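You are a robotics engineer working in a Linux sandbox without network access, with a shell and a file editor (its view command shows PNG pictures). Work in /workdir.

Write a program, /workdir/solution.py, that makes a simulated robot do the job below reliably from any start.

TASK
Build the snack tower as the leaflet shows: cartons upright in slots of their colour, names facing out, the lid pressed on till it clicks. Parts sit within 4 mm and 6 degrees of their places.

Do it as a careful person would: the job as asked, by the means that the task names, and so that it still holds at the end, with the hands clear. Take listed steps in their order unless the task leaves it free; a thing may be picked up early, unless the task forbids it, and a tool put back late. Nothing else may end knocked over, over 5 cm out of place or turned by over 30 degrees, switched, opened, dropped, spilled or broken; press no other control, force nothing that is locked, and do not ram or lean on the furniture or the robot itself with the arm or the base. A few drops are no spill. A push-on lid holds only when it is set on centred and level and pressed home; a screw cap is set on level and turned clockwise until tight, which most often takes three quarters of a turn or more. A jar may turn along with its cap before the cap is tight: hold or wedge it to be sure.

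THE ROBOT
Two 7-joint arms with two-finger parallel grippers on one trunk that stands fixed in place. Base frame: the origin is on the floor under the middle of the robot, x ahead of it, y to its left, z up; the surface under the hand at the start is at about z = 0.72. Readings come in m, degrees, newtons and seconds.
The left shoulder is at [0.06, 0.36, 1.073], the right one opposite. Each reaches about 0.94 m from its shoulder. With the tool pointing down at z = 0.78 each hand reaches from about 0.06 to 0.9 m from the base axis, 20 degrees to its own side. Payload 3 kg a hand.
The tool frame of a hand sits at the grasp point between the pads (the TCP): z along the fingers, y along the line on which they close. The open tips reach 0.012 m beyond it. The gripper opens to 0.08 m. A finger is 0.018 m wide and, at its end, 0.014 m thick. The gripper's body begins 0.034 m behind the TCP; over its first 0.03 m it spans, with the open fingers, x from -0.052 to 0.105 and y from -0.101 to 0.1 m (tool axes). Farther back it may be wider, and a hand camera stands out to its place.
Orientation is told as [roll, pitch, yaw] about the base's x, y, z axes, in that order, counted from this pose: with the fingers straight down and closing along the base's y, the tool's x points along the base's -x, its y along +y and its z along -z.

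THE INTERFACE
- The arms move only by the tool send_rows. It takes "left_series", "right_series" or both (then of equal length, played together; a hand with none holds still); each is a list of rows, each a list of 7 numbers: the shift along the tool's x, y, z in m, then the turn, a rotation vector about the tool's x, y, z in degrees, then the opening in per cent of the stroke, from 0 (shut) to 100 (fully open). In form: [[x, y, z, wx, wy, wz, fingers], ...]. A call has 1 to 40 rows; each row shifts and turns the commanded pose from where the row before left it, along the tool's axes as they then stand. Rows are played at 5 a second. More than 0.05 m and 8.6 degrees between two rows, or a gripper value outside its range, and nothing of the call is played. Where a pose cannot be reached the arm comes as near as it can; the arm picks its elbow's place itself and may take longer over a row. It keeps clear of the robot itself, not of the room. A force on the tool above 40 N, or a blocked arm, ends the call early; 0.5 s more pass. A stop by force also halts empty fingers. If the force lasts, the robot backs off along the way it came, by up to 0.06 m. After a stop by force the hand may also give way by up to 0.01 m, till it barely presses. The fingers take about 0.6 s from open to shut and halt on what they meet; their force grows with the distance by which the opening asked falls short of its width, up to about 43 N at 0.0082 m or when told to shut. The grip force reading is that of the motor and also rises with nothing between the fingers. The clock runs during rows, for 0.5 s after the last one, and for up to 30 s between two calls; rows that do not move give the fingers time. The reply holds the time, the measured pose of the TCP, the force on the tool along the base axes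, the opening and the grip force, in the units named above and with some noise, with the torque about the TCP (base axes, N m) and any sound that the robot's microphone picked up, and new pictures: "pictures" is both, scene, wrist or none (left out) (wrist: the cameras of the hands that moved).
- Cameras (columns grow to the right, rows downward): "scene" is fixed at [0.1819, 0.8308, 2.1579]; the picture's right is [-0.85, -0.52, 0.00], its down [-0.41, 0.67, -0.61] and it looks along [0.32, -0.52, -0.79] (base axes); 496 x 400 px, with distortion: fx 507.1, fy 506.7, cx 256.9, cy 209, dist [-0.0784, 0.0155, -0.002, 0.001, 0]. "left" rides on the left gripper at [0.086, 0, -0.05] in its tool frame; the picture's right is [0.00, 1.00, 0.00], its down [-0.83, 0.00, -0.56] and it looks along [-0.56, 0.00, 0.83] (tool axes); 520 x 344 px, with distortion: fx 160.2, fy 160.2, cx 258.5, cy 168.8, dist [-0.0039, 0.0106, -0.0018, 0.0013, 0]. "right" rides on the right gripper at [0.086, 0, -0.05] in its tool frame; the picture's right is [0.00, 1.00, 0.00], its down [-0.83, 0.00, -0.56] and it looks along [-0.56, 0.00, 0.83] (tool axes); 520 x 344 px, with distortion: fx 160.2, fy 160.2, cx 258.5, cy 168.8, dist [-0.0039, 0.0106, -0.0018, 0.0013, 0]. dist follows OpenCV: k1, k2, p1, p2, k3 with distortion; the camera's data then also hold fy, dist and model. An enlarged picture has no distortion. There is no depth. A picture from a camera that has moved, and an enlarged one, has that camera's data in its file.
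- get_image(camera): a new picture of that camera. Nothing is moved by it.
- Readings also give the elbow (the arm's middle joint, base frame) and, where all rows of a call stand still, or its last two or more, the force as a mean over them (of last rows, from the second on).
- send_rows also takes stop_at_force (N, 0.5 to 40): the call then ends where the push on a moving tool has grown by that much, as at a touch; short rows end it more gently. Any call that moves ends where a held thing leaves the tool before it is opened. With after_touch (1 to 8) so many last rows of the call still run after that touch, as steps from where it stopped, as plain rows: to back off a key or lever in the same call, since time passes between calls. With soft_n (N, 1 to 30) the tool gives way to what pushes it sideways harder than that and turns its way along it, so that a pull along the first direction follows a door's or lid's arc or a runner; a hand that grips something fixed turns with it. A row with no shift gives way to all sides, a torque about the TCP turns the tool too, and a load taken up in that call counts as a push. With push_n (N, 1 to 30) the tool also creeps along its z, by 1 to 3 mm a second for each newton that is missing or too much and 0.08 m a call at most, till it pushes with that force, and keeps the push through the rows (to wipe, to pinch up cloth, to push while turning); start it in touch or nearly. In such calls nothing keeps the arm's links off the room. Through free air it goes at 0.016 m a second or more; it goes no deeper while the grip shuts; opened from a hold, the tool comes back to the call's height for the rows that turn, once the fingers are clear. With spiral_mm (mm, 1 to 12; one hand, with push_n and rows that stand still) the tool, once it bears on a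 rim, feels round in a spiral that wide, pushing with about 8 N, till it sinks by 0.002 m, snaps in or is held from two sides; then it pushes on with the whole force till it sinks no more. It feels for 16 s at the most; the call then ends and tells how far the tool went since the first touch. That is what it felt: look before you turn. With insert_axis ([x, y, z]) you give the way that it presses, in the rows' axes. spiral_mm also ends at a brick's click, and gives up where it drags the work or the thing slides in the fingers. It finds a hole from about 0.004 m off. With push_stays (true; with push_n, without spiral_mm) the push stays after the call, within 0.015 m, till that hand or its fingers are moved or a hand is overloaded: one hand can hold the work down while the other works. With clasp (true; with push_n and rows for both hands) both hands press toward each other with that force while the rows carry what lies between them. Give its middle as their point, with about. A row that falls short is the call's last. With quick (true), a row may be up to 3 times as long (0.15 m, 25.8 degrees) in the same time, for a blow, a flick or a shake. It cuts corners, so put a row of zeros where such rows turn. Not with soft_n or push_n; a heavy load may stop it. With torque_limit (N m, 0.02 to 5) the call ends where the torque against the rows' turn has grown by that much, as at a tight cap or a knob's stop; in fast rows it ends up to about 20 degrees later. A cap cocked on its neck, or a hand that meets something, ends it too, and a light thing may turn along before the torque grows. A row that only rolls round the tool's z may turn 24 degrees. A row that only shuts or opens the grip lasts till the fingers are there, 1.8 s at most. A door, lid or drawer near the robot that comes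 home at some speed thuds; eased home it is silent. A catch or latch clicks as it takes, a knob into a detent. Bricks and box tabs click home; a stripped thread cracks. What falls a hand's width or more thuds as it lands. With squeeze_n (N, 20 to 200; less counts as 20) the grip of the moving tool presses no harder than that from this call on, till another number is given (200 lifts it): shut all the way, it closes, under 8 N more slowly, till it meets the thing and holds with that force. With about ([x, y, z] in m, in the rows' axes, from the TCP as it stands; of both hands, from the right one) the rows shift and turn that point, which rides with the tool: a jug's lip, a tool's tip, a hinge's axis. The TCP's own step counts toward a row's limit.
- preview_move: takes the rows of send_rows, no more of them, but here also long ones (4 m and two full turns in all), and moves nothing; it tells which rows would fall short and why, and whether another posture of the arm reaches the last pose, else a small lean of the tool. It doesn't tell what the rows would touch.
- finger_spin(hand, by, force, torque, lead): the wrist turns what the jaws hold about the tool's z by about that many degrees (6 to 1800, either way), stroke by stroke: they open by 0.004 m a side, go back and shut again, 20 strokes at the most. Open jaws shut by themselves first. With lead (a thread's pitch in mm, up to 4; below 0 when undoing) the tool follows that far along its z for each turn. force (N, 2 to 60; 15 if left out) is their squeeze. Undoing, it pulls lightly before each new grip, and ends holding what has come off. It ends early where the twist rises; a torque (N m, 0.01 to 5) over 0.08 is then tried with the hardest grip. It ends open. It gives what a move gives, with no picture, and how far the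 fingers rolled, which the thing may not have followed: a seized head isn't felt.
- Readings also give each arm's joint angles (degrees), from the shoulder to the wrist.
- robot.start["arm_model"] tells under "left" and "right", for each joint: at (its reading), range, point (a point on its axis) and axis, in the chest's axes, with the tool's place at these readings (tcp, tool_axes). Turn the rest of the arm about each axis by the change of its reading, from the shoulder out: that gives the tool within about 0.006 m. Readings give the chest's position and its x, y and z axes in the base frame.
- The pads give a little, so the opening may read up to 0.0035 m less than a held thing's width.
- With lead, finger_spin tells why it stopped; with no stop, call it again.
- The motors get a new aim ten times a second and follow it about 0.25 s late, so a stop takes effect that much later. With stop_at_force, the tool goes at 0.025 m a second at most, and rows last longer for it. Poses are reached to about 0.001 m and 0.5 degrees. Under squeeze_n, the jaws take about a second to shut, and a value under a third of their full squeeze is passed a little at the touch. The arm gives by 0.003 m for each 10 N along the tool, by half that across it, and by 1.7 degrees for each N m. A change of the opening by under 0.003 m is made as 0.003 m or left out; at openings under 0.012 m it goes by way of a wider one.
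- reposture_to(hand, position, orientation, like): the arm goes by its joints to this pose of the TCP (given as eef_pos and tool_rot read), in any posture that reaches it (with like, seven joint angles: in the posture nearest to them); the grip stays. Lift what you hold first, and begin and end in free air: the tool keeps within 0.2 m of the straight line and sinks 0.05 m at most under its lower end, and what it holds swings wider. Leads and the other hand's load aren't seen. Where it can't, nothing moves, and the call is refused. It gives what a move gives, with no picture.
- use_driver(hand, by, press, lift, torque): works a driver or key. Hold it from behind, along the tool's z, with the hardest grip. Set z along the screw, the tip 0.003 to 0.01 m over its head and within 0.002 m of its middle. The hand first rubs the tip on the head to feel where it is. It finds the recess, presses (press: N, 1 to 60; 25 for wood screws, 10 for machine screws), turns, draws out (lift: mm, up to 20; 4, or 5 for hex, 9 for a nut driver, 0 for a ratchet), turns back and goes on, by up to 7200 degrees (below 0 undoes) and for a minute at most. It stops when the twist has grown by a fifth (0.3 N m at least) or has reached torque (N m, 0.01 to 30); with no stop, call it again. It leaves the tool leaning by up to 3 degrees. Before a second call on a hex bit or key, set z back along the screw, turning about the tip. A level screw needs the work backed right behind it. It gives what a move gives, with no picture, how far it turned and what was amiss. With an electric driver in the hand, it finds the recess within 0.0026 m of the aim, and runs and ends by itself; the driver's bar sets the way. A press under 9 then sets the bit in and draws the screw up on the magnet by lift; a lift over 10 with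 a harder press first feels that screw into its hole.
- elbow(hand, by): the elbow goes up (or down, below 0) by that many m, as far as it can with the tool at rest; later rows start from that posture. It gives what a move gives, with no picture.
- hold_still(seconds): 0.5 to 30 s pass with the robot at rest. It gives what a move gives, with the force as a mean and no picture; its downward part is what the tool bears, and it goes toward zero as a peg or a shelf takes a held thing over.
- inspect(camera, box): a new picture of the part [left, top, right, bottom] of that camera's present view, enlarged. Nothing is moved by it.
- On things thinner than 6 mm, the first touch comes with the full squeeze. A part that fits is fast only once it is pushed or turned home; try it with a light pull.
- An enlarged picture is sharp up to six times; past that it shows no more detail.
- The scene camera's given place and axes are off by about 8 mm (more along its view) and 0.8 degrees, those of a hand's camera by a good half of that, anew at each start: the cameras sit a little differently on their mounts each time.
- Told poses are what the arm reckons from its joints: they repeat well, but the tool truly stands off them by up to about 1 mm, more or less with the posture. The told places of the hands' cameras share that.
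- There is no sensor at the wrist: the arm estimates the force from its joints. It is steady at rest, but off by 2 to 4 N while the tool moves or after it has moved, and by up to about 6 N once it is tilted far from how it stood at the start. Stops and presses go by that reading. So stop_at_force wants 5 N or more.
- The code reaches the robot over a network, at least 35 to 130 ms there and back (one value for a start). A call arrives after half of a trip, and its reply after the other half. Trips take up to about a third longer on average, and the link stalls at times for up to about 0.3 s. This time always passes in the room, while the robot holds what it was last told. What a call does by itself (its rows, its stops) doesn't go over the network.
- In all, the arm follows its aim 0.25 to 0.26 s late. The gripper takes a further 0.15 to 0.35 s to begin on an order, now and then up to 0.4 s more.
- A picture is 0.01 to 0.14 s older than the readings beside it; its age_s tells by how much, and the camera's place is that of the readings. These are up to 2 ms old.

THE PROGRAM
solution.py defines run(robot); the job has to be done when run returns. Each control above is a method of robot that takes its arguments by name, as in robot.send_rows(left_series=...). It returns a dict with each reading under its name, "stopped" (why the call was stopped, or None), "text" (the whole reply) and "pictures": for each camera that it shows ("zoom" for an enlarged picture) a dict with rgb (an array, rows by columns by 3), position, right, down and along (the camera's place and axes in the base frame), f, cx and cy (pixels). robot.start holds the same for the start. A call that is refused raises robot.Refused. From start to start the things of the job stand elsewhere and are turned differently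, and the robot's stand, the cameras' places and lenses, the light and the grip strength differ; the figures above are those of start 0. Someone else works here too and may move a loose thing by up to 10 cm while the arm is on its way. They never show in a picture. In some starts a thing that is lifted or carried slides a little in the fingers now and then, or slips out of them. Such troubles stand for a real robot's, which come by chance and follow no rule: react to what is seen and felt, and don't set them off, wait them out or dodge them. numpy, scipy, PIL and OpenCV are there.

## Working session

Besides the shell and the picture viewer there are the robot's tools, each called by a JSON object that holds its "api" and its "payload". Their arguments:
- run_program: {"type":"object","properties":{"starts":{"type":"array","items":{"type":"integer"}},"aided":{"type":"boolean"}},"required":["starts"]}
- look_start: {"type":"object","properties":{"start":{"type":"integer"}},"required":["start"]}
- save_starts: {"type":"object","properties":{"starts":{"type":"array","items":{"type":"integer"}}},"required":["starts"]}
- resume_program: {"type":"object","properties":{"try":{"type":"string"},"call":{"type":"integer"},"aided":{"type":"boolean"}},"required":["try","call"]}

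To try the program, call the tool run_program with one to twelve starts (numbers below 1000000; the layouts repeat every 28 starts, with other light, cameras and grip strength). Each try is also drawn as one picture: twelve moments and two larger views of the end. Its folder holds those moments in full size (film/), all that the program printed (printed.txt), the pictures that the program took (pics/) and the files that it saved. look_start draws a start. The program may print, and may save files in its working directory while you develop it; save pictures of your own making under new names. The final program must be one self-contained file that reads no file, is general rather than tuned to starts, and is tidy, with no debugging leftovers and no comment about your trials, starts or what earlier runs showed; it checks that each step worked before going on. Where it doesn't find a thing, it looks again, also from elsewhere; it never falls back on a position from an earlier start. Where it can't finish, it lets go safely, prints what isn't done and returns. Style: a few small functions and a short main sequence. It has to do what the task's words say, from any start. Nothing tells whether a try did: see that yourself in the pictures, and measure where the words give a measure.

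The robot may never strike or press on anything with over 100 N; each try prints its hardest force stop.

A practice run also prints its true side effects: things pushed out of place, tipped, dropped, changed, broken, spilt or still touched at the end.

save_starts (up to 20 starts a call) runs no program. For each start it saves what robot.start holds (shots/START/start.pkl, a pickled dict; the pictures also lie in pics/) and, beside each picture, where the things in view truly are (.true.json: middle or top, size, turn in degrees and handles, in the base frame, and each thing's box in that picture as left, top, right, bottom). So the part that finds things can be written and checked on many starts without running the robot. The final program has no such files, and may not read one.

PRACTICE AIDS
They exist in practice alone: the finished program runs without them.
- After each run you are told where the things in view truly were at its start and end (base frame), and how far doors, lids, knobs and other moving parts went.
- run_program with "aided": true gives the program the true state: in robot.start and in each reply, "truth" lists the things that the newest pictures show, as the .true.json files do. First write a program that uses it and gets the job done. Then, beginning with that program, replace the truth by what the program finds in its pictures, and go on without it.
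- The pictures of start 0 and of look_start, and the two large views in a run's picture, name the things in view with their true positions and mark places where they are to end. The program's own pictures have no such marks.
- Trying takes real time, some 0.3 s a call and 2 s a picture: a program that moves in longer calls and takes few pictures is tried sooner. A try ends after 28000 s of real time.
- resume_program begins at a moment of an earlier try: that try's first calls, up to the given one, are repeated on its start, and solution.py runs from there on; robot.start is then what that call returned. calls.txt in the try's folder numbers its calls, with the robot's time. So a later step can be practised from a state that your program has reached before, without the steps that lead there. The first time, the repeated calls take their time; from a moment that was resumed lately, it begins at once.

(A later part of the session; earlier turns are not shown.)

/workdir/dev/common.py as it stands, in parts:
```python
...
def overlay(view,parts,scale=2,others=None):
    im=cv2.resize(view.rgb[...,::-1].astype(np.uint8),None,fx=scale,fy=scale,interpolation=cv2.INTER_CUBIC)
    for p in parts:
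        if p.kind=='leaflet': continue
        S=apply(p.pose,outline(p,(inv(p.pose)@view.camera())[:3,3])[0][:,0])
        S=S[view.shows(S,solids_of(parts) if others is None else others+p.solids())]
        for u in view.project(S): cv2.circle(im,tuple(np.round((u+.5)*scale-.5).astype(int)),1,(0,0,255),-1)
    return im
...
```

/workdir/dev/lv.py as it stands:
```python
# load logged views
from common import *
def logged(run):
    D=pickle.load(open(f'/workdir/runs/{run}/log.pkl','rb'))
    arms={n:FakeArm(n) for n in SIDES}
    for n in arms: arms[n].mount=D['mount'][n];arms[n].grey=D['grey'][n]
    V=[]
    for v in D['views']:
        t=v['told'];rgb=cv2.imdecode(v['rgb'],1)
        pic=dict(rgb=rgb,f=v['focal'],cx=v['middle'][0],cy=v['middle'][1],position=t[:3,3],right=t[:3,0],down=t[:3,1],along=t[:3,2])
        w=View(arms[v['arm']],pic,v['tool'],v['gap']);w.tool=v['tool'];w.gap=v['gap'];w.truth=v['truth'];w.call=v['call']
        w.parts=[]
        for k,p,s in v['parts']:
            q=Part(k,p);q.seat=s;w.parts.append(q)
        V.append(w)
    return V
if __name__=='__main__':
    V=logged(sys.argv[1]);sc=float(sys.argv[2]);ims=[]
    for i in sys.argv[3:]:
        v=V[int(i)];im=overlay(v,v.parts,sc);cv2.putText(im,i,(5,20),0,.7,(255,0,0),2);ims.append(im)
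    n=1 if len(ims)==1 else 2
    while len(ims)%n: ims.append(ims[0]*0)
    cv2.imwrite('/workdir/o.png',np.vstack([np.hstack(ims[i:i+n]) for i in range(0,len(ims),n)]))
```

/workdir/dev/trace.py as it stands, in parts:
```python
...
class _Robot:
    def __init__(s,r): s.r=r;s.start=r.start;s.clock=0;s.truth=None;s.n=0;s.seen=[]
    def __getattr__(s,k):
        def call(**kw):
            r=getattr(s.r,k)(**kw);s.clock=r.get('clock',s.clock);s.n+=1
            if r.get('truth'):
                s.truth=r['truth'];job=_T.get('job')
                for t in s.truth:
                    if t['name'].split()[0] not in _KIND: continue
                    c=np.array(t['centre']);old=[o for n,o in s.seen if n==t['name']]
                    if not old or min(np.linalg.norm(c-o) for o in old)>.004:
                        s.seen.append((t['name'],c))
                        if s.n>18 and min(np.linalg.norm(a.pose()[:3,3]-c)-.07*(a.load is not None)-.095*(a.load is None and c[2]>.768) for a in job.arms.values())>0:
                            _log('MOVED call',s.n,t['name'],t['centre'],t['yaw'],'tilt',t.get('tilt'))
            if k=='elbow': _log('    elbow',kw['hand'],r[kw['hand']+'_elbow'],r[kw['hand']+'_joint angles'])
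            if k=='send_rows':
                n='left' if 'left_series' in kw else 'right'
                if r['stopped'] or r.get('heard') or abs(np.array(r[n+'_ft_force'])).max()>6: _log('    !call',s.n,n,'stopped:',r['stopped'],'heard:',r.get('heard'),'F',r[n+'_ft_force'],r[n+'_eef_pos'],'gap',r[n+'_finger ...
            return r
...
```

```bash
cd /workdir && for s in 1 2 3 5 6 7; do echo "== $s"; awk '/ take /{k=$3" "$10; want=2} / view /{if(want==1){for(i=1;i<=NF;i++) if($i=="gap") printf "%s:%s  ",k,$(i+1)}; want--}' runs/016_start$s/log.txt; echo; grep 'MOVED\|RAISED' runs/016_start$s/log.txt | cut -c1-130; done; cat runs/016_start1/printed.txt | tail -5; ls runs/016_start1
```

```text
== 1
yellow w20:0.0156  yellow w20:0.0152  yellow w20:0.016  green w20:0.0148  green w20:0.0148  green w20:0.0163  column w36:0.0361  small 10:0.0258  purple w38:0.0372  purple w38:0.0372  purple w41:0.0395  purple w38:0.0372  purple w41:0.0399  purple w38:0.0372  lid w24:0.0232  topper w2:0.0802  
 110.6 MOVED call 40 large round tier [0.726, 0.004, 0.731] -126.0 tilt 0
 138.5 MOVED call 52 yellow wafer carton [0.679, 0.038, 0.865] -126.0 tilt 0
 142.9 MOVED call 55 yellow wafer carton [0.681, 0.038, 0.801] -126.0 tilt 0
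 168.2 MOVED call 73 yellow wafer carton [0.726, -0.067, 0.865] -7.0 tilt 0
 172.6 MOVED call 76 yellow wafer carton [0.726, -0.066, 0.801] -8.0 tilt 1
 201.3 MOVED call 91 yellow wafer carton [0.791, 0.025, 0.865] 113.0 tilt 0
 205.8 MOVED call 94 yellow wafer carton [0.792, 0.026, 0.801] 113.0 tilt 0
 231.2 MOVED call 109 green cracker carton [0.673, -0.026, 0.865] -67.0 tilt 0
 235.7 MOVED call 112 green cracker carton [0.673, -0.025, 0.8] -66.0 tilt 0
 256.3 MOVED call 125 green cracker carton [0.742, 0.064, 0.865] 174.0 tilt 0
 260.8 MOVED call 128 green cracker carton [0.742, 0.065, 0.801] 174.0 tilt 0
 303.8 MOVED call 152 green cracker carton [0.783, -0.038, 0.865] 53.0 tilt 0
 308.2 MOVED call 155 green cracker carton [0.785, -0.039, 0.8] 54.0 tilt 0
 341.5 MOVED call 169 gold square column [0.735, 0.002, 0.828] -36.0 tilt 0
 393.3 MOVED call 203 small round tier [0.731, -0.089, 0.905] 144.0 tilt 0
 395.1 MOVED call 205 small round tier [0.732, 0.001, 0.906] 143.0 tilt 0
 427.3 MOVED call 221 purple sweet carton [0.701, 0.024, 0.935] -127.0 tilt 0
 431.1 MOVED call 224 purple sweet carton [0.701, 0.024, 0.889] -127.0 tilt 0
 463.6 MOVED call 240 purple sweet carton [0.711, -0.03, 0.934] -36.0 tilt 1
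 467.4 MOVED call 243 purple sweet carton [0.71, -0.03, 0.889] -37.0 tilt 0
 496.9 MOVED call 257 purple sweet carton [0.763, -0.284, 0.779] -123.0 tilt 0
 517.1 MOVED call 269 purple sweet carton [0.766, -0.023, 0.935] 53.0 tilt 1
 521.1 MOVED call 272 purple sweet carton [0.766, -0.023, 0.888] 53.0 tilt 0
 542.7 MOVED call 285 purple sweet carton [0.81, -0.271, 0.78] 151.0 tilt 0
 562.1 MOVED call 297 purple sweet carton [0.754, 0.03, 0.935] 144.0 tilt 0
 565.9 MOVED call 300 purple sweet carton [0.755, 0.03, 0.888] 143.0 tilt 0
 603.3 MOVED call 315 round lid with gold knob [0.772, 0.071, 0.954] 136.0 tilt 0
 605.9 MOVED call 318 round lid with gold knob [0.732, 0.0, 0.954] 143.0 tilt 1
 630.3 RAISED Surprise the topper is not where it was
 757.1 RAISED Stuck not found: yellow, purple
== 2
yellow w20:0.0  yellow w20:0.0182  yellow w20:0.0154  yellow w52:0.0477  green w20:0.0157  green w20:0.0176  green w20:0.0179  column w36:0.0362  small 10:0.0259  purple w38:0.0374  purple w38:0.0371  purple w38:0.0374  purple w31:0.0157  purple w38:0.0371  lid w24:0.0227  topper w2:0.0013  
 101.4 RAISED Surprise the yellow slipped out
 170.2 MOVED call 65 yellow wafer carton [0.789, 0.025, 0.866] 30.0 tilt 0
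 174.8 MOVED call 68 yellow wafer carton [0.79, 0.024, 0.802] 30.0 tilt 0
 199.7 MOVED call 83 yellow wafer carton [0.787, 0.136, 0.866] 150.0 tilt 1
 204.2 MOVED call 86 yellow wafer carton [0.786, 0.138, 0.802] 150.0 tilt 0
 244.4 MOVED call 107 yellow wafer carton [0.69, 0.081, 0.867] -93.0 tilt 0
 249.2 MOVED call 110 yellow wafer carton [0.689, 0.08, 0.801] -92.0 tilt 1
 275.3 MOVED call 125 green cracker carton [0.724, 0.023, 0.864] -29.0 tilt 0
 279.9 MOVED call 128 green cracker carton [0.725, 0.022, 0.802] -30.0 tilt 1
 310.7 MOVED call 142 green cracker carton [0.721, 0.138, 0.866] -149.0 tilt 0
 315.3 MOVED call 145 green cracker carton [0.722, 0.138, 0.801] -149.0 tilt 0
 337.6 MOVED call 158 green cracker carton [0.819, 0.081, 0.865] 90.0 tilt 0
 342.2 MOVED call 161 green cracker carton [0.82, 0.082, 0.8] 91.0 tilt 0
 366.3 MOVED call 174 gold square column [0.754, 0.082, 0.827] -179.0 tilt 0
 400.9 MOVED call 191 small round tier [0.818, -0.032, 0.906] -89.0 tilt 0
 403.0 MOVED call 193 small round tier [0.754, 0.081, 0.907] -89.0 tilt 0
 438.8 MOVED call 210 purple sweet carton [0.754, 0.042, 0.936] 2.0 tilt 0
 464.5 MOVED call 226 purple sweet carton [0.753, 0.12, 0.936] -179.0 tilt 0
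 501.0 MOVED call 243 purple sweet carton [0.717, 0.081, 0.935] -89.0 tilt 1
 504.9 MOVED call 246 purple sweet carton [0.717, 0.081, 0.888] -90.0 tilt 1
 541.1 MOVED call 260 purple sweet carton [0.524, 0.031, 0.78] 175.0 tilt 1
 549.5 RAISED Surprise the purple does not stand where it was set down
 618.9 MOVED call 296 purple sweet carton [0.793, 0.079, 0.935] 92.0 tilt 0
 622.9 MOVED call 299 purple sweet carton [0.795, 0.081, 0.889] 89.0 tilt 0
 646.1 MOVED call 314 round lid with gold knob [0.665, 0.08, 0.954] -94.0 tilt 0
 647.7 MOVED call 316 round lid with gold knob [0.755, 0.081, 0.954] -95.0 tilt 0
 672.6 MOVED call 332 pink thank-you topper [0.754, 0.081, 1.02] -1.0 tilt 1
== 3
yellow w20:0.019  yellow w20:0.0189  yellow w52:0.0801  yellow w52:0.0801  yellow w52:0.0488  green w20:0.0184  green w20:0.0185  green w52:0.0495  green w20:0.0187  column w36:0.036  small 0:0.0252  purple w38:0.0374  purple w38:0.0374  purple w38:0.0374  purple w16:0.0156  purple w38:0.0374  lid w24:0.0233  topper w2:0.0014  
 110.6 MOVED call 44 yellow wafer carton [0.753, -0.16, 0.866] -3.0 tilt 0
 115.4 MOVED call 47 yellow wafer carton [0.753, -0.16, 0.801] -3.0 tilt 0
 147.2 MOVED call 61 yellow wafer carton [0.701, -0.058, 0.865] -123.0 tilt 0
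 151.8 MOVED call 64 yellow wafer carton [0.702, -0.057, 0.801] -123.0 tilt 1
 173.2 RAISED Surprise the yellow is not where it was
 231.2 RAISED Surprise the yellow is not where it was
 296.3 MOVED call 128 yellow wafer carton [0.814, -0.066, 0.865] 116.0 tilt 1
 303.3 MOVED call 133 yellow wafer carton [0.813, -0.065, 0.802] 117.0 tilt 1
 324.2 MOVED call 146 green cracker carton [0.809, -0.131, 0.866] 57.0 tilt 0
 328.8 MOVED call 149 green cracker carton [0.809, -0.131, 0.803] 57.0 tilt 1
 352.2 MOVED call 164 green cracker carton [0.76, -0.03, 0.866] 177.0 tilt 0
 356.8 MOVED call 167 green cracker carton [0.76, -0.029, 0.801] 176.0 tilt 0
 391.5 MOVED call 181 green cracker carton [0.692, 0.105, 0.789] -90.0 tilt 1
 424.7 MOVED call 196 green cracker carton [0.698, -0.126, 0.866] -63.0 tilt 0
 431.5 MOVED call 201 green cracker carton [0.698, -0.125, 0.802] -64.0 tilt 0
 456.3 MOVED call 214 gold square column [0.756, -0.095, 0.828] -4.0 tilt 0
 483.2 MOVED call 230 small round tier [0.754, -0.004, 0.906] -93.0 tilt 0
 485.0 MOVED call 232 small round tier [0.755, -0.096, 0.906] -94.0 tilt 0
 508.0 MOVED call 246 purple sweet carton [0.715, -0.092, 0.936] -94.0 tilt 0
 511.9 MOVED call 249 purple sweet carton [0.715, -0.092, 0.889] -95.0 tilt 1
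 535.8 MOVED call 262 purple sweet carton [0.794, -0.098, 0.935] 86.0 tilt 0
 560.5 MOVED call 278 purple sweet carton [0.753, -0.134, 0.935] -4.0 tilt 1
 564.5 MOVED call 281 purple sweet carton [0.753, -0.136, 0.888] -4.0 tilt 0
 569.2 MOVED call 285 purple sweet carton [0.716, -0.096, 0.857] -94.0 tilt 2
 569.2 MOVED call 285 purple sweet carton [0.794, -0.102, 0.857] 86.0 tilt 2
 590.4 MOVED call 294 purple sweet carton [0.81, -0.359, 0.78] 60.0 tilt 0
 612.9 MOVED call 306 purple sweet carton [0.759, -0.06, 0.935] 175.0 tilt 1
 616.9 MOVED call 309 purple sweet carton [0.758, -0.057, 0.889] 176.0 tilt 1
 638.8 MOVED call 322 round lid with gold knob [0.754, -0.184, 0.954] -142.0 tilt 0
 640.4 MOVED call 324 round lid with gold knob [0.754, -0.096, 0.955] -142.0 tilt 1
 674.8 MOVED call 344 pink thank-you topper [0.756, -0.097, 1.021] 131.0 tilt 0
== 5
yellow w20:0.0184  yellow w20:0.0168  yellow w52:0.0476  green w20:0.017  green w20:0.0175  green w20:0.0179  column w36:0.0361  small 10:0.0251  purple w38:0.0373  purple w38:0.0373  purple w16:0.0156  purple w38:0.0373  purple w41:0.0403  purple w38:0.0373  lid w24:0.023  topper w2:0.0014  
  93.4 MOVED call 39 yellow wafer carton [0.64, -0.019, 0.866] -90.0 tilt 0
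  98.1 MOVED call 42 yellow wafer carton [0.64, -0.02, 0.8] -90.0 tilt 0
 132.4 MOVED call 56 yellow wafer carton [0.738, 0.037, 0.864] 150.0 tilt 0
 136.9 MOVED call 59 yellow wafer carton [0.735, 0.038, 0.801] 150.0 tilt 1
 158.9 MOVED call 72 yellow wafer carton [0.738, -0.076, 0.866] 30.0 tilt 1
 163.4 MOVED call 75 yellow wafer carton [0.737, -0.075, 0.801] 30.0 tilt 0
 195.8 MOVED call 91 green cracker carton [0.673, 0.037, 0.864] -150.0 tilt 0
 200.3 MOVED call 94 green cracker carton [0.674, 0.037, 0.801] -150.0 tilt 0
 231.9 MOVED call 108 green cracker carton [0.672, -0.076, 0.865] -30.0 tilt 0
 236.4 MOVED call 111 green cracker carton [0.671, -0.075, 0.801] -30.0 tilt 0
 257.5 MOVED call 124 green cracker carton [0.771, -0.02, 0.863] 90.0 tilt 0
 262.1 MOVED call 127 green cracker carton [0.77, -0.021, 0.799] 90.0 tilt 0
 292.1 MOVED call 141 gold square column [0.704, -0.02, 0.828] 90.0 tilt 0
 324.6 MOVED call 158 small round tier [0.659, 0.058, 0.907] -90.0 tilt 0
 326.4 MOVED call 160 small round tier [0.705, -0.02, 0.907] -90.0 tilt 0
 349.5 MOVED call 174 purple sweet carton [0.743, -0.02, 0.935] 90.0 tilt 0
 353.5 MOVED call 177 purple sweet carton [0.743, -0.021, 0.888] 89.0 tilt 0
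 386.7 MOVED call 191 purple sweet carton [0.668, -0.02, 0.934] -90.0 tilt 0
 390.6 MOVED call 194 purple sweet carton [0.667, -0.02, 0.888] -90.0 tilt 0
 447.3 MOVED call 222 purple sweet carton [0.705, 0.018, 0.935] 179.0 tilt 0
 451.2 MOVED call 225 purple sweet carton [0.705, 0.018, 0.889] 180.0 tilt 0
 475.6 MOVED call 238 purple sweet carton [0.705, -0.24, 0.779] 29.0 tilt 0
 495.7 MOVED call 252 purple sweet carton [0.705, -0.059, 0.934] 0.0 tilt 0
 499.6 MOVED call 255 purple sweet carton [0.705, -0.06, 0.888] -1.0 tilt 0
 531.2 MOVED call 269 round lid with gold knob [0.749, 0.057, 0.954] 89.0 tilt 0
 532.7 MOVED call 271 round lid with gold knob [0.705, -0.022, 0.954] 89.0 tilt 0
 568.5 MOVED call 291 pink thank-you topper [0.706, -0.019, 1.019] -91.0 tilt 0
== 6
yellow w20:0.0192  yellow w20:0.0192  yellow w52:0.0499  green w20:0.0191  green w20:0.0178  green w20:0.0191  column w36:0.036  small 20:0.026  purple w38:0.0374  purple w38:0.0384  purple w38:0.0374  purple w38:0.0374  lid w24:0.024  topper w2:0.0013  
  97.1 MOVED call 39 large round tier [0.747, -0.042, 0.731] 91.0 tilt 0
 116.8 MOVED call 48 yellow wafer carton [0.705, 0.013, 0.865] -149.0 tilt 0
 121.3 MOVED call 51 yellow wafer carton [0.705, 0.014, 0.802] -149.0 tilt 0
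 153.9 MOVED call 65 yellow wafer carton [0.707, -0.101, 0.866] -29.0 tilt 0
 160.6 MOVED call 70 yellow wafer carton [0.707, -0.099, 0.802] -29.0 tilt 0
 183.8 MOVED call 83 yellow wafer carton [0.803, -0.041, 0.865] 91.0 tilt 1
 188.2 MOVED call 86 yellow wafer carton [0.804, -0.041, 0.801] 91.0 tilt 1
 221.2 MOVED call 100 green cracker carton [0.674, -0.042, 0.866] -89.0 tilt 0
 225.6 MOVED call 103 green cracker carton [0.673, -0.043, 0.803] -89.0 tilt 1
 258.4 MOVED call 117 green cracker carton [0.769, 0.015, 0.865] 152.0 tilt 0
 262.8 MOVED call 120 green cracker carton [0.77, 0.015, 0.801] 151.0 tilt 0
 289.1 MOVED call 135 green cracker carton [0.77, -0.097, 0.866] 32.0 tilt 0
 293.6 MOVED call 138 green cracker carton [0.77, -0.098, 0.801] 31.0 tilt 0
 326.9 MOVED call 154 gold square column [0.737, -0.042, 0.828] -88.0 tilt 0
 360.4 MOVED call 171 small round tier [0.739, -0.133, 0.907] -179.0 tilt 0
 362.1 MOVED call 173 small round tier [0.738, -0.042, 0.907] -179.0 tilt 0
 389.0 MOVED call 187 purple sweet carton [0.738, -0.003, 0.934] -179.0 tilt 0
 392.9 MOVED call 190 purple sweet carton [0.738, -0.003, 0.888] -180.0 tilt 0
 426.4 MOVED call 204 purple sweet carton [0.738, -0.082, 0.934] -4.0 tilt 1
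 432.6 MOVED call 209 purple sweet carton [0.739, -0.08, 0.889] -4.0 tilt 2
 464.8 MOVED call 223 purple sweet carton [0.7, -0.04, 0.935] -90.0 tilt 0
 468.7 MOVED call 226 purple sweet carton [0.698, -0.042, 0.888] -90.0 tilt 0
 493.5 MOVED call 241 purple sweet carton [0.777, -0.043, 0.934] 90.0 tilt 0
 497.4 MOVED call 244 purple sweet carton [0.776, -0.042, 0.888] 90.0 tilt 0
 519.4 MOVED call 257 round lid with gold knob [0.694, 0.036, 0.953] -57.0 tilt 0
 520.9 MOVED call 259 round lid with gold knob [0.739, -0.042, 0.954] -58.0 tilt 1
 549.4 MOVED call 278 pink thank-you topper [0.738, -0.042, 1.019] -135.0 tilt 1
== 7
yellow w20:0.019  yellow w52:0.0499  yellow w20:0.019  green w20:0.019  green w20:0.0192  green w20:0.0179  column w36:0.0359  small 20:0.026  purple w38:0.0374  purple w38:0.0374  purple w38:0.0377  purple w38:0.0374  lid w24:0.0239  topper w2:0.0013  
 102.3 MOVED call 43 yellow wafer carton [0.64, -0.07, 0.866] -90.0 tilt 0
 107.0 MOVED call 46 yellow wafer carton [0.64, -0.069, 0.801] -90.0 tilt 0
 140.6 MOVED call 60 yellow wafer carton [0.737, -0.126, 0.865] 30.0 tilt 0
 145.3 MOVED call 63 yellow wafer carton [0.738, -0.128, 0.802] 30.0 tilt 1
 167.3 MOVED call 76 yellow wafer carton [0.74, -0.016, 0.865] 151.0 tilt 0
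 171.9 MOVED call 79 yellow wafer carton [0.737, -0.013, 0.801] 151.0 tilt 1
 206.0 MOVED call 95 green cracker carton [0.671, -0.124, 0.866] -30.0 tilt 0
 210.7 MOVED call 98 green cracker carton [0.671, -0.126, 0.801] -30.0 tilt 0
 243.6 MOVED call 112 green cracker carton [0.77, -0.07, 0.866] 90.0 tilt 0
 248.2 MOVED call 115 green cracker carton [0.771, -0.071, 0.802] 90.0 tilt 0
 269.8 MOVED call 128 green cracker carton [0.672, -0.014, 0.864] -150.0 tilt 0
 274.4 MOVED call 131 green cracker carton [0.672, -0.014, 0.801] -150.0 tilt 1
 314.0 MOVED call 147 gold square column [0.704, -0.069, 0.829] 180.0 tilt 0
 352.8 MOVED call 168 small round tier [0.705, -0.158, 0.907] 0.0 tilt 0
 354.4 MOVED call 170 small round tier [0.704, -0.069, 0.907] 0.0 tilt 0
 379.9 MOVED call 184 purple sweet carton [0.704, -0.107, 0.935] 0.0 tilt 0
 383.9 MOVED call 187 purple sweet carton [0.705, -0.11, 0.888] 0.0 tilt 0
 419.1 MOVED call 203 purple sweet carton [0.704, -0.031, 0.934] -180.0 tilt 0
 423.1 MOVED call 206 purple sweet carton [0.704, -0.029, 0.887] -179.0 tilt 0
 428.1 MOVED call 210 purple sweet carton [0.706, -0.108, 0.857] 1.0 tilt 0
 459.0 MOVED call 222 purple sweet carton [0.744, -0.07, 0.935] 89.0 tilt 0
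 463.0 MOVED call 225 purple sweet carton [0.746, -0.07, 0.888] 90.0 tilt 0
 496.1 MOVED call 239 purple sweet carton [0.669, -0.07, 0.935] -89.0 tilt 0
 500.2 MOVED call 242 purple sweet carton [0.668, -0.07, 0.888] -90.0 tilt 0
 525.0 MOVED call 255 round lid with gold knob [0.627, -0.026, 0.954] 175.0 tilt 0
 526.8 MOVED call 257 round lid with gold knob [0.705, -0.07, 0.954] 174.0 tilt 0
 568.0 MOVED call 278 pink thank-you topper [0.704, -0.07, 1.016] 90.0 tilt 0
 603.3 RAISED Surprise the topper did not go in
 603.3 RAISED Stuck still holding topper
 610.6 MOVED call 310 pink thank-you topper [0.45, -0.519, 1.069] 0.0 tilt 1
the topper is not where it was
Not done: not found: yellow, purple
real 864s cpu 45s views 105
calls.txt
film
film.png
log.pkl
log.txt
pics
printed.txt
solution.py
```

```bash
cd /workdir && sed -i "s/if s.n>18 and min(.*>0:/if s.n>18 and min(np.linalg.norm(np.array(r.get(n+'_eef_pos',s.pos[n]))-c) for n in SIDES)>.1 and c[2]<.765:/" dev/trace.py && sed -i "s/s.n=0;s.seen=\[\]/s.n=0;s.seen=[];s.pos={n:np.zeros(3) for n in SIDES}/; s/^            if r.get('truth'):/            s.pos={n:r.get(n+'_eef_pos',s.pos[n]) for n in SIDES}\n&/" dev/trace.py; grep -n -m3 -A3 ' take ' runs/016_start1/log.txt | head -5 | cut -c1-150; sed -n 46,52p runs/016_start1/calls.txt; grep -A12 -m1 ' take ' runs/016_start2/log.txt | cut -c1-330
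```

```text
25: 113.5 take yellow cost 0.1 side 1 tilt 0 w20 (0.7197 0.2563 0.7200 y-144.6 t0.0) -> 0 (0.6795 0.0371 0.7260 y-126.4 t0.0) call 43
26- 121.9     elbow right [-0.0149, -0.4182, 1.386] [11.7, -27.9, -29.9, 136.8, -14.5, 68.4, -9.8]
27- 129.6   view 16 call 48 left (0.7209 0.2565 0.8404 y-144.8 t0.2) gap 0.0308 elb 12 aimerr [0.8 0.4 0.4 | -0.1 -0.2 0.1]
28- 129.6     fit confirm yellow 0.87 [1.5 -0.8 0.0 | 0.0 0.0 0.3] ERR [-1.   0.1  0. ] yaw 1 tilt 0
--
46 122.9 s send_rows
47 129.6 s send_rows
48 129.7 s inspect
49 130.8 s send_rows
50 133.3 s send_rows
51 134.5 s send_rows
52 138.5 s send_rows
  74.0 take yellow cost 0.2 side 1 tilt 0 w20 (0.6913 0.2082 0.7200 y-2.8 t0.0) -> 2 (0.7874 0.1366 0.7260 y150.0 t0.0) call 31
  93.8   view 14 call 34 left (0.6917 0.2083 0.8408 y177.3 t0.1) gap 0.031 elb 23 aimerr [0.3 -0.1 0.1 | 0.1 -0.1 -0.1]
  93.8     fit confirm yellow 0.70 [-0.7 0.5 0.0 | 0.0 0.0 1.5] ERR [-0.4 -0.3  0. ] yaw 1 tilt 0
  99.8     !call 37 left stopped: None heard: crack F [-0.7, -1.7, 3.5] [0.6917, 0.2086, 0.7957] gap 0.0154
  99.8 put_in call 37
 101.4     !call 38 left stopped: stopped in row 5 (left hand): the held thing left the tool; the commanded pose is now the measured one heard: None F [-1.5, 0.2, 1.0] [0.6911, 0.2084, 0.8964] gap 0.0
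 101.4   view 15 call 39 left (0.6911 0.2084 0.8964 y178.8 t0.3) gap 0.0 elb 21 aimerr [-0.0 -0.0 -0.0 | -0.0 0.0 -0.0]
 101.4 RAISED Surprise the yellow slipped out
 101.4 recover call 39
 101.4 survey call 39
 109.2   view 16 call 41 left (0.5208 0.2801 1.0404 y-0.2 t0.1) gap 0.0797 elb 18 aimerr [-0.6 0.1 -0.3 | 0.1 -0.1 0.2]
 111.8   view 17 call 43 left (0.6013 0.0598 1.0406 y-0.1 t0.0) gap 0.0797 elb 6 aimerr [-1.0 -0.1 -0.4 | 0.0 0.0 0.1]
 117.1   view 18 call 45 left (0.7502 0.0798 1.0404 y-149.8 t0.0) gap 0.0797 elb 17 aimerr [0.1 0.2 -0.3 | 0.0 0.0 -0.1]
```

```bash
cd /workdir && grep -h -c crack runs/016_start*/log.txt | tr '\n' ' '; cat > solution.py <<'E'
def run(robot):
    def g(o,n=1,dz=0,**k):
        r=robot.send_rows(left_series=[[0,0,dz,0,0,0,o/.8]]*n,**k);print(o,dz,k,'gap',r['left_finger_gap'],'F',r['left_grasp_force'],r.get('heard'),r['stopped'],r['clock'])
    for o in (19.5,19,18.5,18,17.5):
        g(o,squeeze_n=20);g(o,3);g(26)
    g(18.5);g(18.5,3,-.01);g(18.5,5);g(18.5,3,.01);g(26)
    for o in (19,18.5,18):
        g(o,squeeze_n=200);g(o,3);g(31)
E
```

```text
11 8 7 6 6 6 
```

{"api": "resume_program", "payload": {"try": "016_start1", "call": 50}}

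```text
start 1: the program ran to its end; ended at 167 s after 29 calls; force stops 0; side effects: none; picture: runs/017_start1/film.png
truly, at the start (base frame, m): large round tier middle [0.796, -0.02, 0.731], turned -90.0 degrees; yellow wafer carton middle [0.667, 0.19, 0.764], turned 92.0 degrees; green cracker carton middle [0.838, 0.265, 0.764], turned -73.0 degrees; yellow wafer carton middle [0.784, 0.208, 0.764], turned -120.0 degrees; green cracker carton middle [0.737, 0.132, 0.764], turned 175.0 degrees; yellow wafer carton middle [0.719, 0.256, 0.764], turned -145.0 degrees; green cracker carton middle [0.601, 0.002, 0.764], turned -66.0 degrees; gold square column middle [0.897, 0.137, 0.771], turned 105.0 degrees; small round tier middle [0.827, -0.316, 0.762], turned -85.0 degrees; purple sweet carton middle [0.673, -0.388, 0.755], turned 166.0 degrees; purple sweet carton middle [0.732, -0.173, 0.755], turned 62.0 degrees; purple sweet carton middle [0.647, -0.084, 0.755], turned -34.0 degrees; purple sweet carton middle [0.599, -0.347, 0.755], turned -70.0 degrees; pink thank-you topper middle [0.676, -0.295, 0.78], turned -90.0 degrees; round lid with gold knob middle [0.629, -0.177, 0.738], turned -89.0 degrees; banknote on a skewer middle [0.652, -0.45, 0.849], turned -90.0 degrees
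truly, at the end (base frame, m): large round tier middle [0.725, 0.004, 0.731], turned -126.0 degrees; yellow wafer carton middle [0.667, 0.19, 0.764], turned 92.0 degrees; green cracker carton middle [0.838, 0.265, 0.764], turned -73.0 degrees; yellow wafer carton middle [0.784, 0.208, 0.764], turned -120.0 degrees; green cracker carton middle [0.737, 0.132, 0.764], turned 175.0 degrees; yellow wafer carton middle [0.719, 0.256, 0.764], turned -144.0 degrees; green cracker carton middle [0.601, 0.002, 0.764], turned -66.0 degrees; gold square column middle [0.897, 0.137, 0.771], turned 105.0 degrees; small round tier middle [0.827, -0.316, 0.762], turned -85.0 degrees; purple sweet carton middle [0.673, -0.388, 0.755], turned 166.0 degrees; purple sweet carton middle [0.732, -0.173, 0.755], turned 62.0 degrees; purple sweet carton middle [0.647, -0.084, 0.755], turned -34.0 degrees; purple sweet carton middle [0.599, -0.347, 0.755], turned -70.0 degrees; pink thank-you topper middle [0.676, -0.295, 0.78], turned -90.0 degrees; round lid with gold knob middle [0.629, -0.177, 0.738], turned -89.0 degrees; banknote on a skewer middle [0.592, -0.495, 0.849], turned -90.0 degrees
19.5 0 {'squeeze_n': 20} gap 0.0198 F 0.6 None None 134.5
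19.5 0 {} gap 0.0198 F 1.0 None None 135.6
26 0 {} gap 0.0258 F 0.1 None None 136.6
19 0 {'squeeze_n': 20} gap 0.0198 F 1.9 None None 137.5
19 0 {} gap 0.0198 F 1.8 None None 138.7
26 0 {} gap 0.0258 F 0.1 None None 139.9
18.5 0 {'squeeze_n': 20} gap 0.0198 F 2.5 None None 141.7
18.5 0 {} gap 0.0198 F 2.7 None None 142.9
26 0 {} gap 0.0258 F 0.1 None None 144.3
18 0 {'squeeze_n': 20} gap 0.0198 F 4.4 None None 145.3
18 0 {} gap 0.0198 F 4.5 None None 146.4
26 0 {} gap 0.0255 F 0.0 None None 147.6
17.5 0 {'squeeze_n': 20} gap 0.0198 F 3.7 None None 148.8
17.5 0 {} gap 0.0198 F 4.6 None None 149.9
26 0 {} gap 0.0255 F 0.1 None None 151.1
18.5 0 {} gap 0.0198 F 2.4 None None 152.0
18.5 -0.01 {} gap 0.0198 F 2.5 None None 153.2
18.5 0 {} gap 0.0198 F 2.3 None None 154.7
18.5 0.01 {} gap 0.0198 F 2.2 None None 155.9
26 0 {} gap 0.0258 F 0.1 None None 157.0
19 0 {'squeeze_n': 200} gap 0.0198 F 1.9 None None 158.0
19 0 {} gap 0.0198 F 1.8 None None 159.1
31 0 {} gap 0.0308 F 0.0 None None 160.1
18.5 0 {'squeeze_n': 200} gap 0.0198 F 2.3 None None 161.2
18.5 0 {} gap 0.0198 F 1.8 None None 162.4
31 0 {} gap 0.0308 F 0.0 None None 163.5
18 0 {'squeeze_n': 200} gap 0.0198 F 3.8 None None 164.5
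18 0 {} gap 0.0198 F 4.5 None None 165.7
31 0 {} gap 0.0308 F 0.0 None None 166.8
```

```bash
cd /workdir && cat > solution.py <<'E'
def run(robot):
    def g(o,n=1,dz=0,**k):
        r=robot.send_rows(left_series=[[0,0,dz,0,0,0,o/.8]]*n,**k);return '%s/%s%s'%(r['left_finger_gap'],r['left_grasp_force'],r.get('heard') or '')
    for o in (17.5,17,16.5,16,15.5,15,14.5,14,13,12):
        print(o,g(o,squeeze_n=20),g(o,3),g(o,10),g(31))
E
```

```text
(no output)
```

{"api": "resume_program", "payload": {"try": "016_start1", "call": 50}}

```text
start 1: the program ran to its end; ended at 194 s after 40 calls; force stops 0; side effects: none; picture: runs/018_start1/film.png
truly, at the start (base frame, m): large round tier middle [0.796, -0.02, 0.731], turned -90.0 degrees; yellow wafer carton middle [0.667, 0.19, 0.764], turned 92.0 degrees; green cracker carton middle [0.838, 0.265, 0.764], turned -73.0 degrees; yellow wafer carton middle [0.784, 0.208, 0.764], turned -120.0 degrees; green cracker carton middle [0.737, 0.132, 0.764], turned 175.0 degrees; yellow wafer carton middle [0.719, 0.256, 0.764], turned -145.0 degrees; green cracker carton middle [0.601, 0.002, 0.764], turned -66.0 degrees; gold square column middle [0.897, 0.137, 0.771], turned 105.0 degrees; small round tier middle [0.827, -0.316, 0.762], turned -85.0 degrees; purple sweet carton middle [0.673, -0.388, 0.755], turned 166.0 degrees; purple sweet carton middle [0.732, -0.173, 0.755], turned 62.0 degrees; purple sweet carton middle [0.647, -0.084, 0.755], turned -34.0 degrees; purple sweet carton middle [0.599, -0.347, 0.755], turned -70.0 degrees; pink thank-you topper middle [0.676, -0.295, 0.78], turned -90.0 degrees; round lid with gold knob middle [0.629, -0.177, 0.738], turned -89.0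 degrees; banknote on a skewer middle [0.652, -0.45, 0.849], turned -90.0 degrees
truly, at the end (base frame, m): large round tier middle [0.725, 0.004, 0.731], turned -126.0 degrees; yellow wafer carton middle [0.667, 0.19, 0.764], turned 92.0 degrees; green cracker carton middle [0.838, 0.265, 0.764], turned -73.0 degrees; yellow wafer carton middle [0.784, 0.208, 0.764], turned -120.0 degrees; green cracker carton middle [0.737, 0.132, 0.764], turned 175.0 degrees; yellow wafer carton middle [0.719, 0.256, 0.764], turned -144.0 degrees; green cracker carton middle [0.601, 0.002, 0.764], turned -66.0 degrees; gold square column middle [0.897, 0.137, 0.771], turned 105.0 degrees; small round tier middle [0.827, -0.316, 0.762], turned -85.0 degrees; purple sweet carton middle [0.673, -0.388, 0.755], turned 166.0 degrees; purple sweet carton middle [0.732, -0.173, 0.755], turned 62.0 degrees; purple sweet carton middle [0.647, -0.084, 0.755], turned -34.0 degrees; purple sweet carton middle [0.599, -0.347, 0.755], turned -70.0 degrees; pink thank-you topper middle [0.676, -0.295, 0.78], turned -90.0 degrees; round lid with gold knob middle [0.629, -0.177, 0.738], turned -89.0 degrees; banknote on a skewer middle [0.592, -0.495, 0.849], turned -90.0 degrees
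17.5 0.0198/4.1 0.0198/4.5 0.0198/3.8 0.0308/0.0
17 0.0194/6.0 0.0194/6.1 0.0194/6.0 0.0315/0.0
16.5 0.0194/8.5 0.0194/8.6 0.0194/8.7 0.0312/0.0
16 0.0194/7.8 0.0194/8.7 0.0194/8.4 0.0315/0.0
15.5 0.0194/10.2 0.0194/10.5 0.0194/10.6 0.0312/0.0
15 0.0194/9.9 0.0194/10.3 0.0194/10.1 0.0312/0.0
14.5 0.019/12.2 0.019/12.5 0.019/12.6 0.0312/0.0
14 0.019/12.4 0.019/12.1 0.019/11.9 0.0312/0.0
13 0.0186/13.5 0.0186/13.7 0.0186/13.5 0.0304/0.1
12 0.0179/12.6 0.0179/12.6 0.0179/12.3 0.0308/0.1
```

```bash
cd /workdir && cat > solution.py <<'E'
def run(robot):
    def g(o,n=1,dz=0,**k):
        r=robot.send_rows(left_series=[[0,0,dz,0,0,0,o/.8]]*n,**k);return '%s/%s z%s F%s %s'%(r['left_finger_gap'],r['left_grasp_force'],r['left_eef_pos'][2],r['left_ft_force'][2],(r['stopped'] or '')[:16])
    print(g(16,squeeze_n=20))
    print(g(16,2,-.01))
    for f in (5,7):
        print(f,g(16,8,.0028,stop_at_force=f));print(g(16,2,-.008))
    print(g(16,5,.003))
    for i in range(7): print(g(16,1,.001))
    print(g(31))
E
```

```text
(no output)
```

{"api": "resume_program", "payload": {"try": "016_start1", "call": 50}}

```text
start 1: the program ran to its end; ended at 150 s after 15 calls; force stops 0; side effects: none; picture: runs/019_start1/film.png
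truly, at the start (base frame, m): large round tier middle [0.796, -0.02, 0.731], turned -90.0 degrees; yellow wafer carton middle [0.667, 0.19, 0.764], turned 92.0 degrees; green cracker carton middle [0.838, 0.265, 0.764], turned -73.0 degrees; yellow wafer carton middle [0.784, 0.208, 0.764], turned -120.0 degrees; green cracker carton middle [0.737, 0.132, 0.764], turned 175.0 degrees; yellow wafer carton middle [0.719, 0.256, 0.764], turned -145.0 degrees; green cracker carton middle [0.601, 0.002, 0.764], turned -66.0 degrees; gold square column middle [0.897, 0.137, 0.771], turned 105.0 degrees; small round tier middle [0.827, -0.316, 0.762], turned -85.0 degrees; purple sweet carton middle [0.673, -0.388, 0.755], turned 166.0 degrees; purple sweet carton middle [0.732, -0.173, 0.755], turned 62.0 degrees; purple sweet carton middle [0.647, -0.084, 0.755], turned -34.0 degrees; purple sweet carton middle [0.599, -0.347, 0.755], turned -70.0 degrees; pink thank-you topper middle [0.676, -0.295, 0.78], turned -90.0 degrees; round lid with gold knob middle [0.629, -0.177, 0.738], turned -89.0 degrees; banknote on a skewer middle [0.652, -0.45, 0.849], turned -90.0 degrees
truly, at the end (base frame, m): large round tier middle [0.725, 0.004, 0.731], turned -126.0 degrees; yellow wafer carton middle [0.667, 0.19, 0.764], turned 92.0 degrees; green cracker carton middle [0.838, 0.265, 0.764], turned -73.0 degrees; yellow wafer carton middle [0.784, 0.208, 0.764], turned -120.0 degrees; green cracker carton middle [0.737, 0.132, 0.764], turned 175.0 degrees; yellow wafer carton middle [0.719, 0.256, 0.764], turned -144.0 degrees; green cracker carton middle [0.601, 0.002, 0.764], turned -66.0 degrees; gold square column middle [0.897, 0.137, 0.771], turned 105.0 degrees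; small round tier middle [0.827, -0.316, 0.762], turned -85.0 degrees; purple sweet carton middle [0.673, -0.388, 0.755], turned 166.0 degrees; purple sweet carton middle [0.732, -0.173, 0.755], turned 62.0 degrees; purple sweet carton middle [0.647, -0.084, 0.755], turned -34.0 degrees; purple sweet carton middle [0.599, -0.347, 0.755], turned -70.0 degrees; pink thank-you topper middle [0.676, -0.295, 0.78], turned -90.0 degrees; round lid with gold knob middle [0.629, -0.177, 0.738], turned -89.0 degrees; banknote on a skewer middle [0.592, -0.495, 0.849], turned -90.0 degrees
0.0194/7.9 z0.7959 F0.7 
0.0194/8.2 z0.8155 F0.1 
5 0.0194/7.5 z0.7957 F2.6 stopped in row 8
0.0194/8.0 z0.8118 F-0.1 
7 0.0194/7.9 z0.7955 F1.7 stopped in row 8
0.0194/8.1 z0.8117 F0.7 
0.0194/8.0 z0.7966 F0.1 
0.0194/7.8 z0.7957 F0.4 
0.0194/8.3 z0.7956 F2.4 
0.0194/8.1 z0.7956 F5.1 
0.0194/7.7 z0.7956 F6.5 
0.0194/7.8 z0.7956 F8.8 
0.0194/7.6 z0.7949 F10.0 
0.0194/8.1 z0.7942 F8.9 
0.0315/0.1 z0.7942 F0.6
```

```bash
cd /workdir && cat > dev/lg.sh <<'E'
#!/bin/bash
# compact log between two times: lg.sh run t0 t1
awk -v a=$2 -v b=$3 '$1>=a&&$1<=b' /workdir/runs/$1/log.txt | grep -v 'view .* 1.0[34].*gap 0.0[78]\|MOVED.*0\.[89][0-9]*\]\|^ *[0-9.]* put_in\| elbow ' | sed 's/ aimerr.*//; s/stopped in row \([0-9]*\) ([a-z]* hand): \(.\{22\}\).*heard/row \1 \2 heard/; s/^ *\([0-9]*\)\.[0-9] */\1 /; s/ tilt 0$//; s/hold change/hold/; s/fit //; s/heard: None //;s/stopped: //' | cut -c1-${4:-125} | awk '/ view /{printf "%s v%s c%s e%s ",$1,$3,$5,$NF;next}{$1="";print}'
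E
dev/lg.sh 016_start1 615 631; dev/lg.sh 016_start3 155 174;dev/lg.sh 016_start3 215 232; dev/lg.sh 016_start7 545 604
```

```text
 !call 326 left None heard: snap F [0.2, -1.0, 1.5] [0.7327, 0.001, 0.924] gap 0.03
616 v79 c328 e15  put_in lid 0.74 [-0.7 0.3 0.8 | 0.0 0.0 0.1] ERR [ 0.9 0.3 -0.2] yaw 90
 take topper cost 0.4 side -1 tilt 10 w2 (0.6758 -0.2960 0.7260 y91.7 t0.7) -> 0 (0.7333 0.0009 0.9040 y53.0 t0.0) call 32
630 v80 c333 e1  confirm topper 0.49 [0.7 -0.0 0.0 | -0.1 0.0 1.8] ERR [ 0.5 -0.3 0.5] yaw -177 tilt 1
 RAISED Surprise the topper is not where it was
 recover call 333
 survey call 333
 !call 68 left row 9 the force on the tool F [0.0, -1.3, 1.4] [0.7014, -0.0599, 0.8031] gap 0.0189
159 v21 c71 e45  put_in yellow 0.84 [-0.4 -0.4 -0.0 | -0.6 0.6 -0.2] ERR [-0.8 -1. -0. ] yaw -0
 take yellow cost 1.0 side -1 tilt 10 w52 (0.5990 -0.1096 0.7200 y38.2 t0.0) -> 1 (0.8135 -0.0661 0.7260 y116.8 t0.0) call
173 v22 c74 e58  confirm yellow 0.49 [-0.8 0.6 0.0 | 0.0 0.0 -0.2] ERR [-1. -0.6 0. ] yaw -0
 RAISED Surprise the yellow is not where it was
 recover call 74
 survey call 74
231 v31 c100 e10  confirm yellow 0.43 [-0.1 -0.2 0.0 | 0.0 0.0 -0.1] ERR [ 0.2 -0.4 0. ] yaw -1
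 RAISED Surprise the yellow is not where it was
 recover call 100
 survey call 100
555 v66 c274 e29  confirm topper 0.78 [0.6 -0.2 -0.0 | 0.0 0.0 -0.2] ERR [ 0.4 -0.7 0.5] yaw 179 tilt 1
 MOVED call 278 pink thank-you topper [0.704, -0.07, 1.016] 90.0
570 v67 c281 e18  measure_load topper 0.66 [3.6 -0.3 2.5 | -0.2 -3.3 0.6] ERR [-0.3 -1. 6. ] yaw -180 tilt 1
 hold [1.8 -0.1 1.3 | -0.1 -1.7 0.3] ERR [-0.2 -0.8 4.8] yaw -180 tilt 1
 confirm lid 0.86 [0.1 0.6 0.0 | 0.0 0.0 0.3] ERR [ 0.9 -0.8 -0. ] yaw 96
573 v68 c284 e19  measure_load topper 0.68 [1.3 -0.5 -1.2 | -0.3 -1.5 0.4] ERR [-0.2 -1.7 3.2] yaw -179 tilt 1
 hold [1.3 -0.2 -1.2 | -0.1 -1.5 0.3] ERR [-0.1 -1.7 3.2] yaw -180 tilt 1
 confirm lid 0.79 [0.5 -0.4 0.0 | 0.0 0.0 -0.1] ERR [ 0.5 -1.3 -0. ] yaw 96
 !call 287 right row 9 the force on the tool F [-0.7, 0.1, 0.3] [0.7064, -0.0741, 1.0057] gap 0.0013
579 v69 c289 e21  measure_load topper 0.72 [-4.2 -0.6 -1.8 | -0.1 1.1 -0.5] ERR [-0.2 2.1 1.4] yaw -180 tilt 3
 hold [-0.0 -0.3 -0.0 | -0.1 0.0 -0.0] ERR [ 0. -1. 3.2] yaw -179 tilt 3
 confirm lid 0.76 [-0.9 -0.5 0.0 | 0.0 0.0 -0.4] ERR [-0. -2.4 -0. ] yaw 96
 !call 292 right row 10 the force on the tool F [0.2, -0.7, 0.2] [0.7054, -0.0721, 1.0074] gap 0.0013
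585 v70 c294 e21  measure_load topper 0.60 [0.4 -0.7 2.5 | -0.4 -1.1 -0.1] ERR [-0.5 -0.6 5.8] yaw -180 tilt 3
 hold [0.0 -0.3 0.0 | -0.1 -0.0 -0.1] ERR [-0.3 -1.2 3.2] yaw -180 tilt 3
 confirm lid 0.74 [-1.2 0.2 0.0 | 0.0 0.0 -0.7] ERR [ 0.2 -2.2 -0. ] yaw 95 tilt 1
 !call 297 right row 4 the force on the tool F [0.6, -1.2, 0.2] [0.7051, -0.0703, 1.0231] gap 0.0013
591 v71 c299 e20  measure_load topper 0.74 [-1.7 0.3 -2.3 | 0.0 -0.1 0.7] ERR [0.1 0.5 0.9] yaw -178 tilt 3
 hold [-1.7 -0.0 -1.8 | 0.0 -0.1 -0.0] ERR [-0.2 0.5 1.5] yaw -179 tilt 3
 confirm lid 0.79 [1.7 0.3 0.0 | 0.0 0.0 -0.2] ERR [-0.6 -1.9 -0. ] yaw 95
 !call 302 right row 10 the force on the tool F [0.2, -0.2, 0.6] [0.7057, -0.0746, 1.0031] gap 0.0013
597 v72 c304 e21  measure_load topper 0.65 [0.1 -0.6 3.1 | -0.6 -1.0 -0.5] ERR [-0.6 1. 5.2] yaw -180 tilt 2
 hold [0.1 -0.5 3.1 | -0.3 -1.0 0.0] ERR [-0.7 1. 5.2] yaw -179 tilt 2
 confirm lid 0.73 [0.0 0.0 0.0 | 0.0 0.0 -0.5] ERR [-0.6 -1.9 -0. ] yaw 94
 !call 307 right row 9 the force on the tool F [-0.5, -0.9, 0.4] [0.7055, -0.0759, 1.0086] gap 0.0013
 RAISED Surprise the topper did not go in
 recover call 308
 RAISED Stuck still holding topper
 withdraw call 308
```

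```bash
cd /workdir/dev && cat > crop.py <<'E'
from lv import *
# crop.py scale w h cols run:view[:cx:cy] ...
sc,w,h,n=float(sys.argv[1]),int(sys.argv[2]),int(sys.argv[3]),int(sys.argv[4]);ims=[];C={}
for a in sys.argv[5:]:
    r,i,*c=a.split(':');V=C.get(r) or C.setdefault(r,logged(r));v=V[int(i)];c=[int(x) for x in c] or [260,170]
    im=overlay(v,v.parts,sc);x0=int(np.clip(c[0]-w/2,0,520-w)*sc);y0=int(np.clip(c[1]-h/2,0,347-h)*sc)
    im=im[y0:y0+int(h*sc),x0:x0+int(w*sc)].copy();cv2.putText(im,r[4:]+':'+i,(5,15),0,.5,(255,0,0),2);ims.append(im)
while len(ims)%n: ims.append(ims[0]*0)
cv2.imwrite('/workdir/o.png',np.vstack([np.hstack(ims[i:i+n]) for i in range(0,len(ims),n)]))
E
python3 crop.py 2.2 130 220 5 016_start1:80 016_start3:22 016_start3:31 016_start7:66 016_start7:67:260:210 016_start7:68:260:210 016_start7:69:260:210 016_start7:70:260:210 016_start7:71:260:210 016_start7:72:260:210; grep 'view 6[6-9]\|view 7[012]' ../runs/016_start7/log.txt | cut -c1-85; grep 'take topper' ../runs/016_start7/log.txt
```

```text
 555.3   view 66 call 274 right (0.5757 -0.3462 0.8604 y-91.0 t0.9) gap 0.0125 elb 29
 570.6   view 67 call 281 right (0.7049 -0.0705 1.0541 y89.9 t0.3) gap 0.0013 elb 18 
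 573.6   view 68 call 284 right (0.7059 -0.0717 1.0337 y89.9 t1.7) gap 0.0013 elb 19 
 579.6   view 69 call 289 right (0.7052 -0.0738 1.0117 y89.3 t3.0) gap 0.0013 elb 21 
 585.9   view 70 call 294 right (0.7047 -0.0721 1.0137 y88.9 t3.3) gap 0.0013 elb 21 
 591.0   view 71 call 299 right (0.7048 -0.0704 1.0287 y88.4 t3.6) gap 0.0013 elb 20 
 597.3   view 72 call 304 right (0.7056 -0.0744 1.0104 y88.4 t3.0) gap 0.0013 elb 21 
 543.0 take topper cost 0.7 side -1 tilt 0 w2 (0.5755 -0.3460 0.7260 y88.9 t0.8) -> 0 (0.7053 -0.0707 0.9040 y-90.3 t0.0) call 271
```

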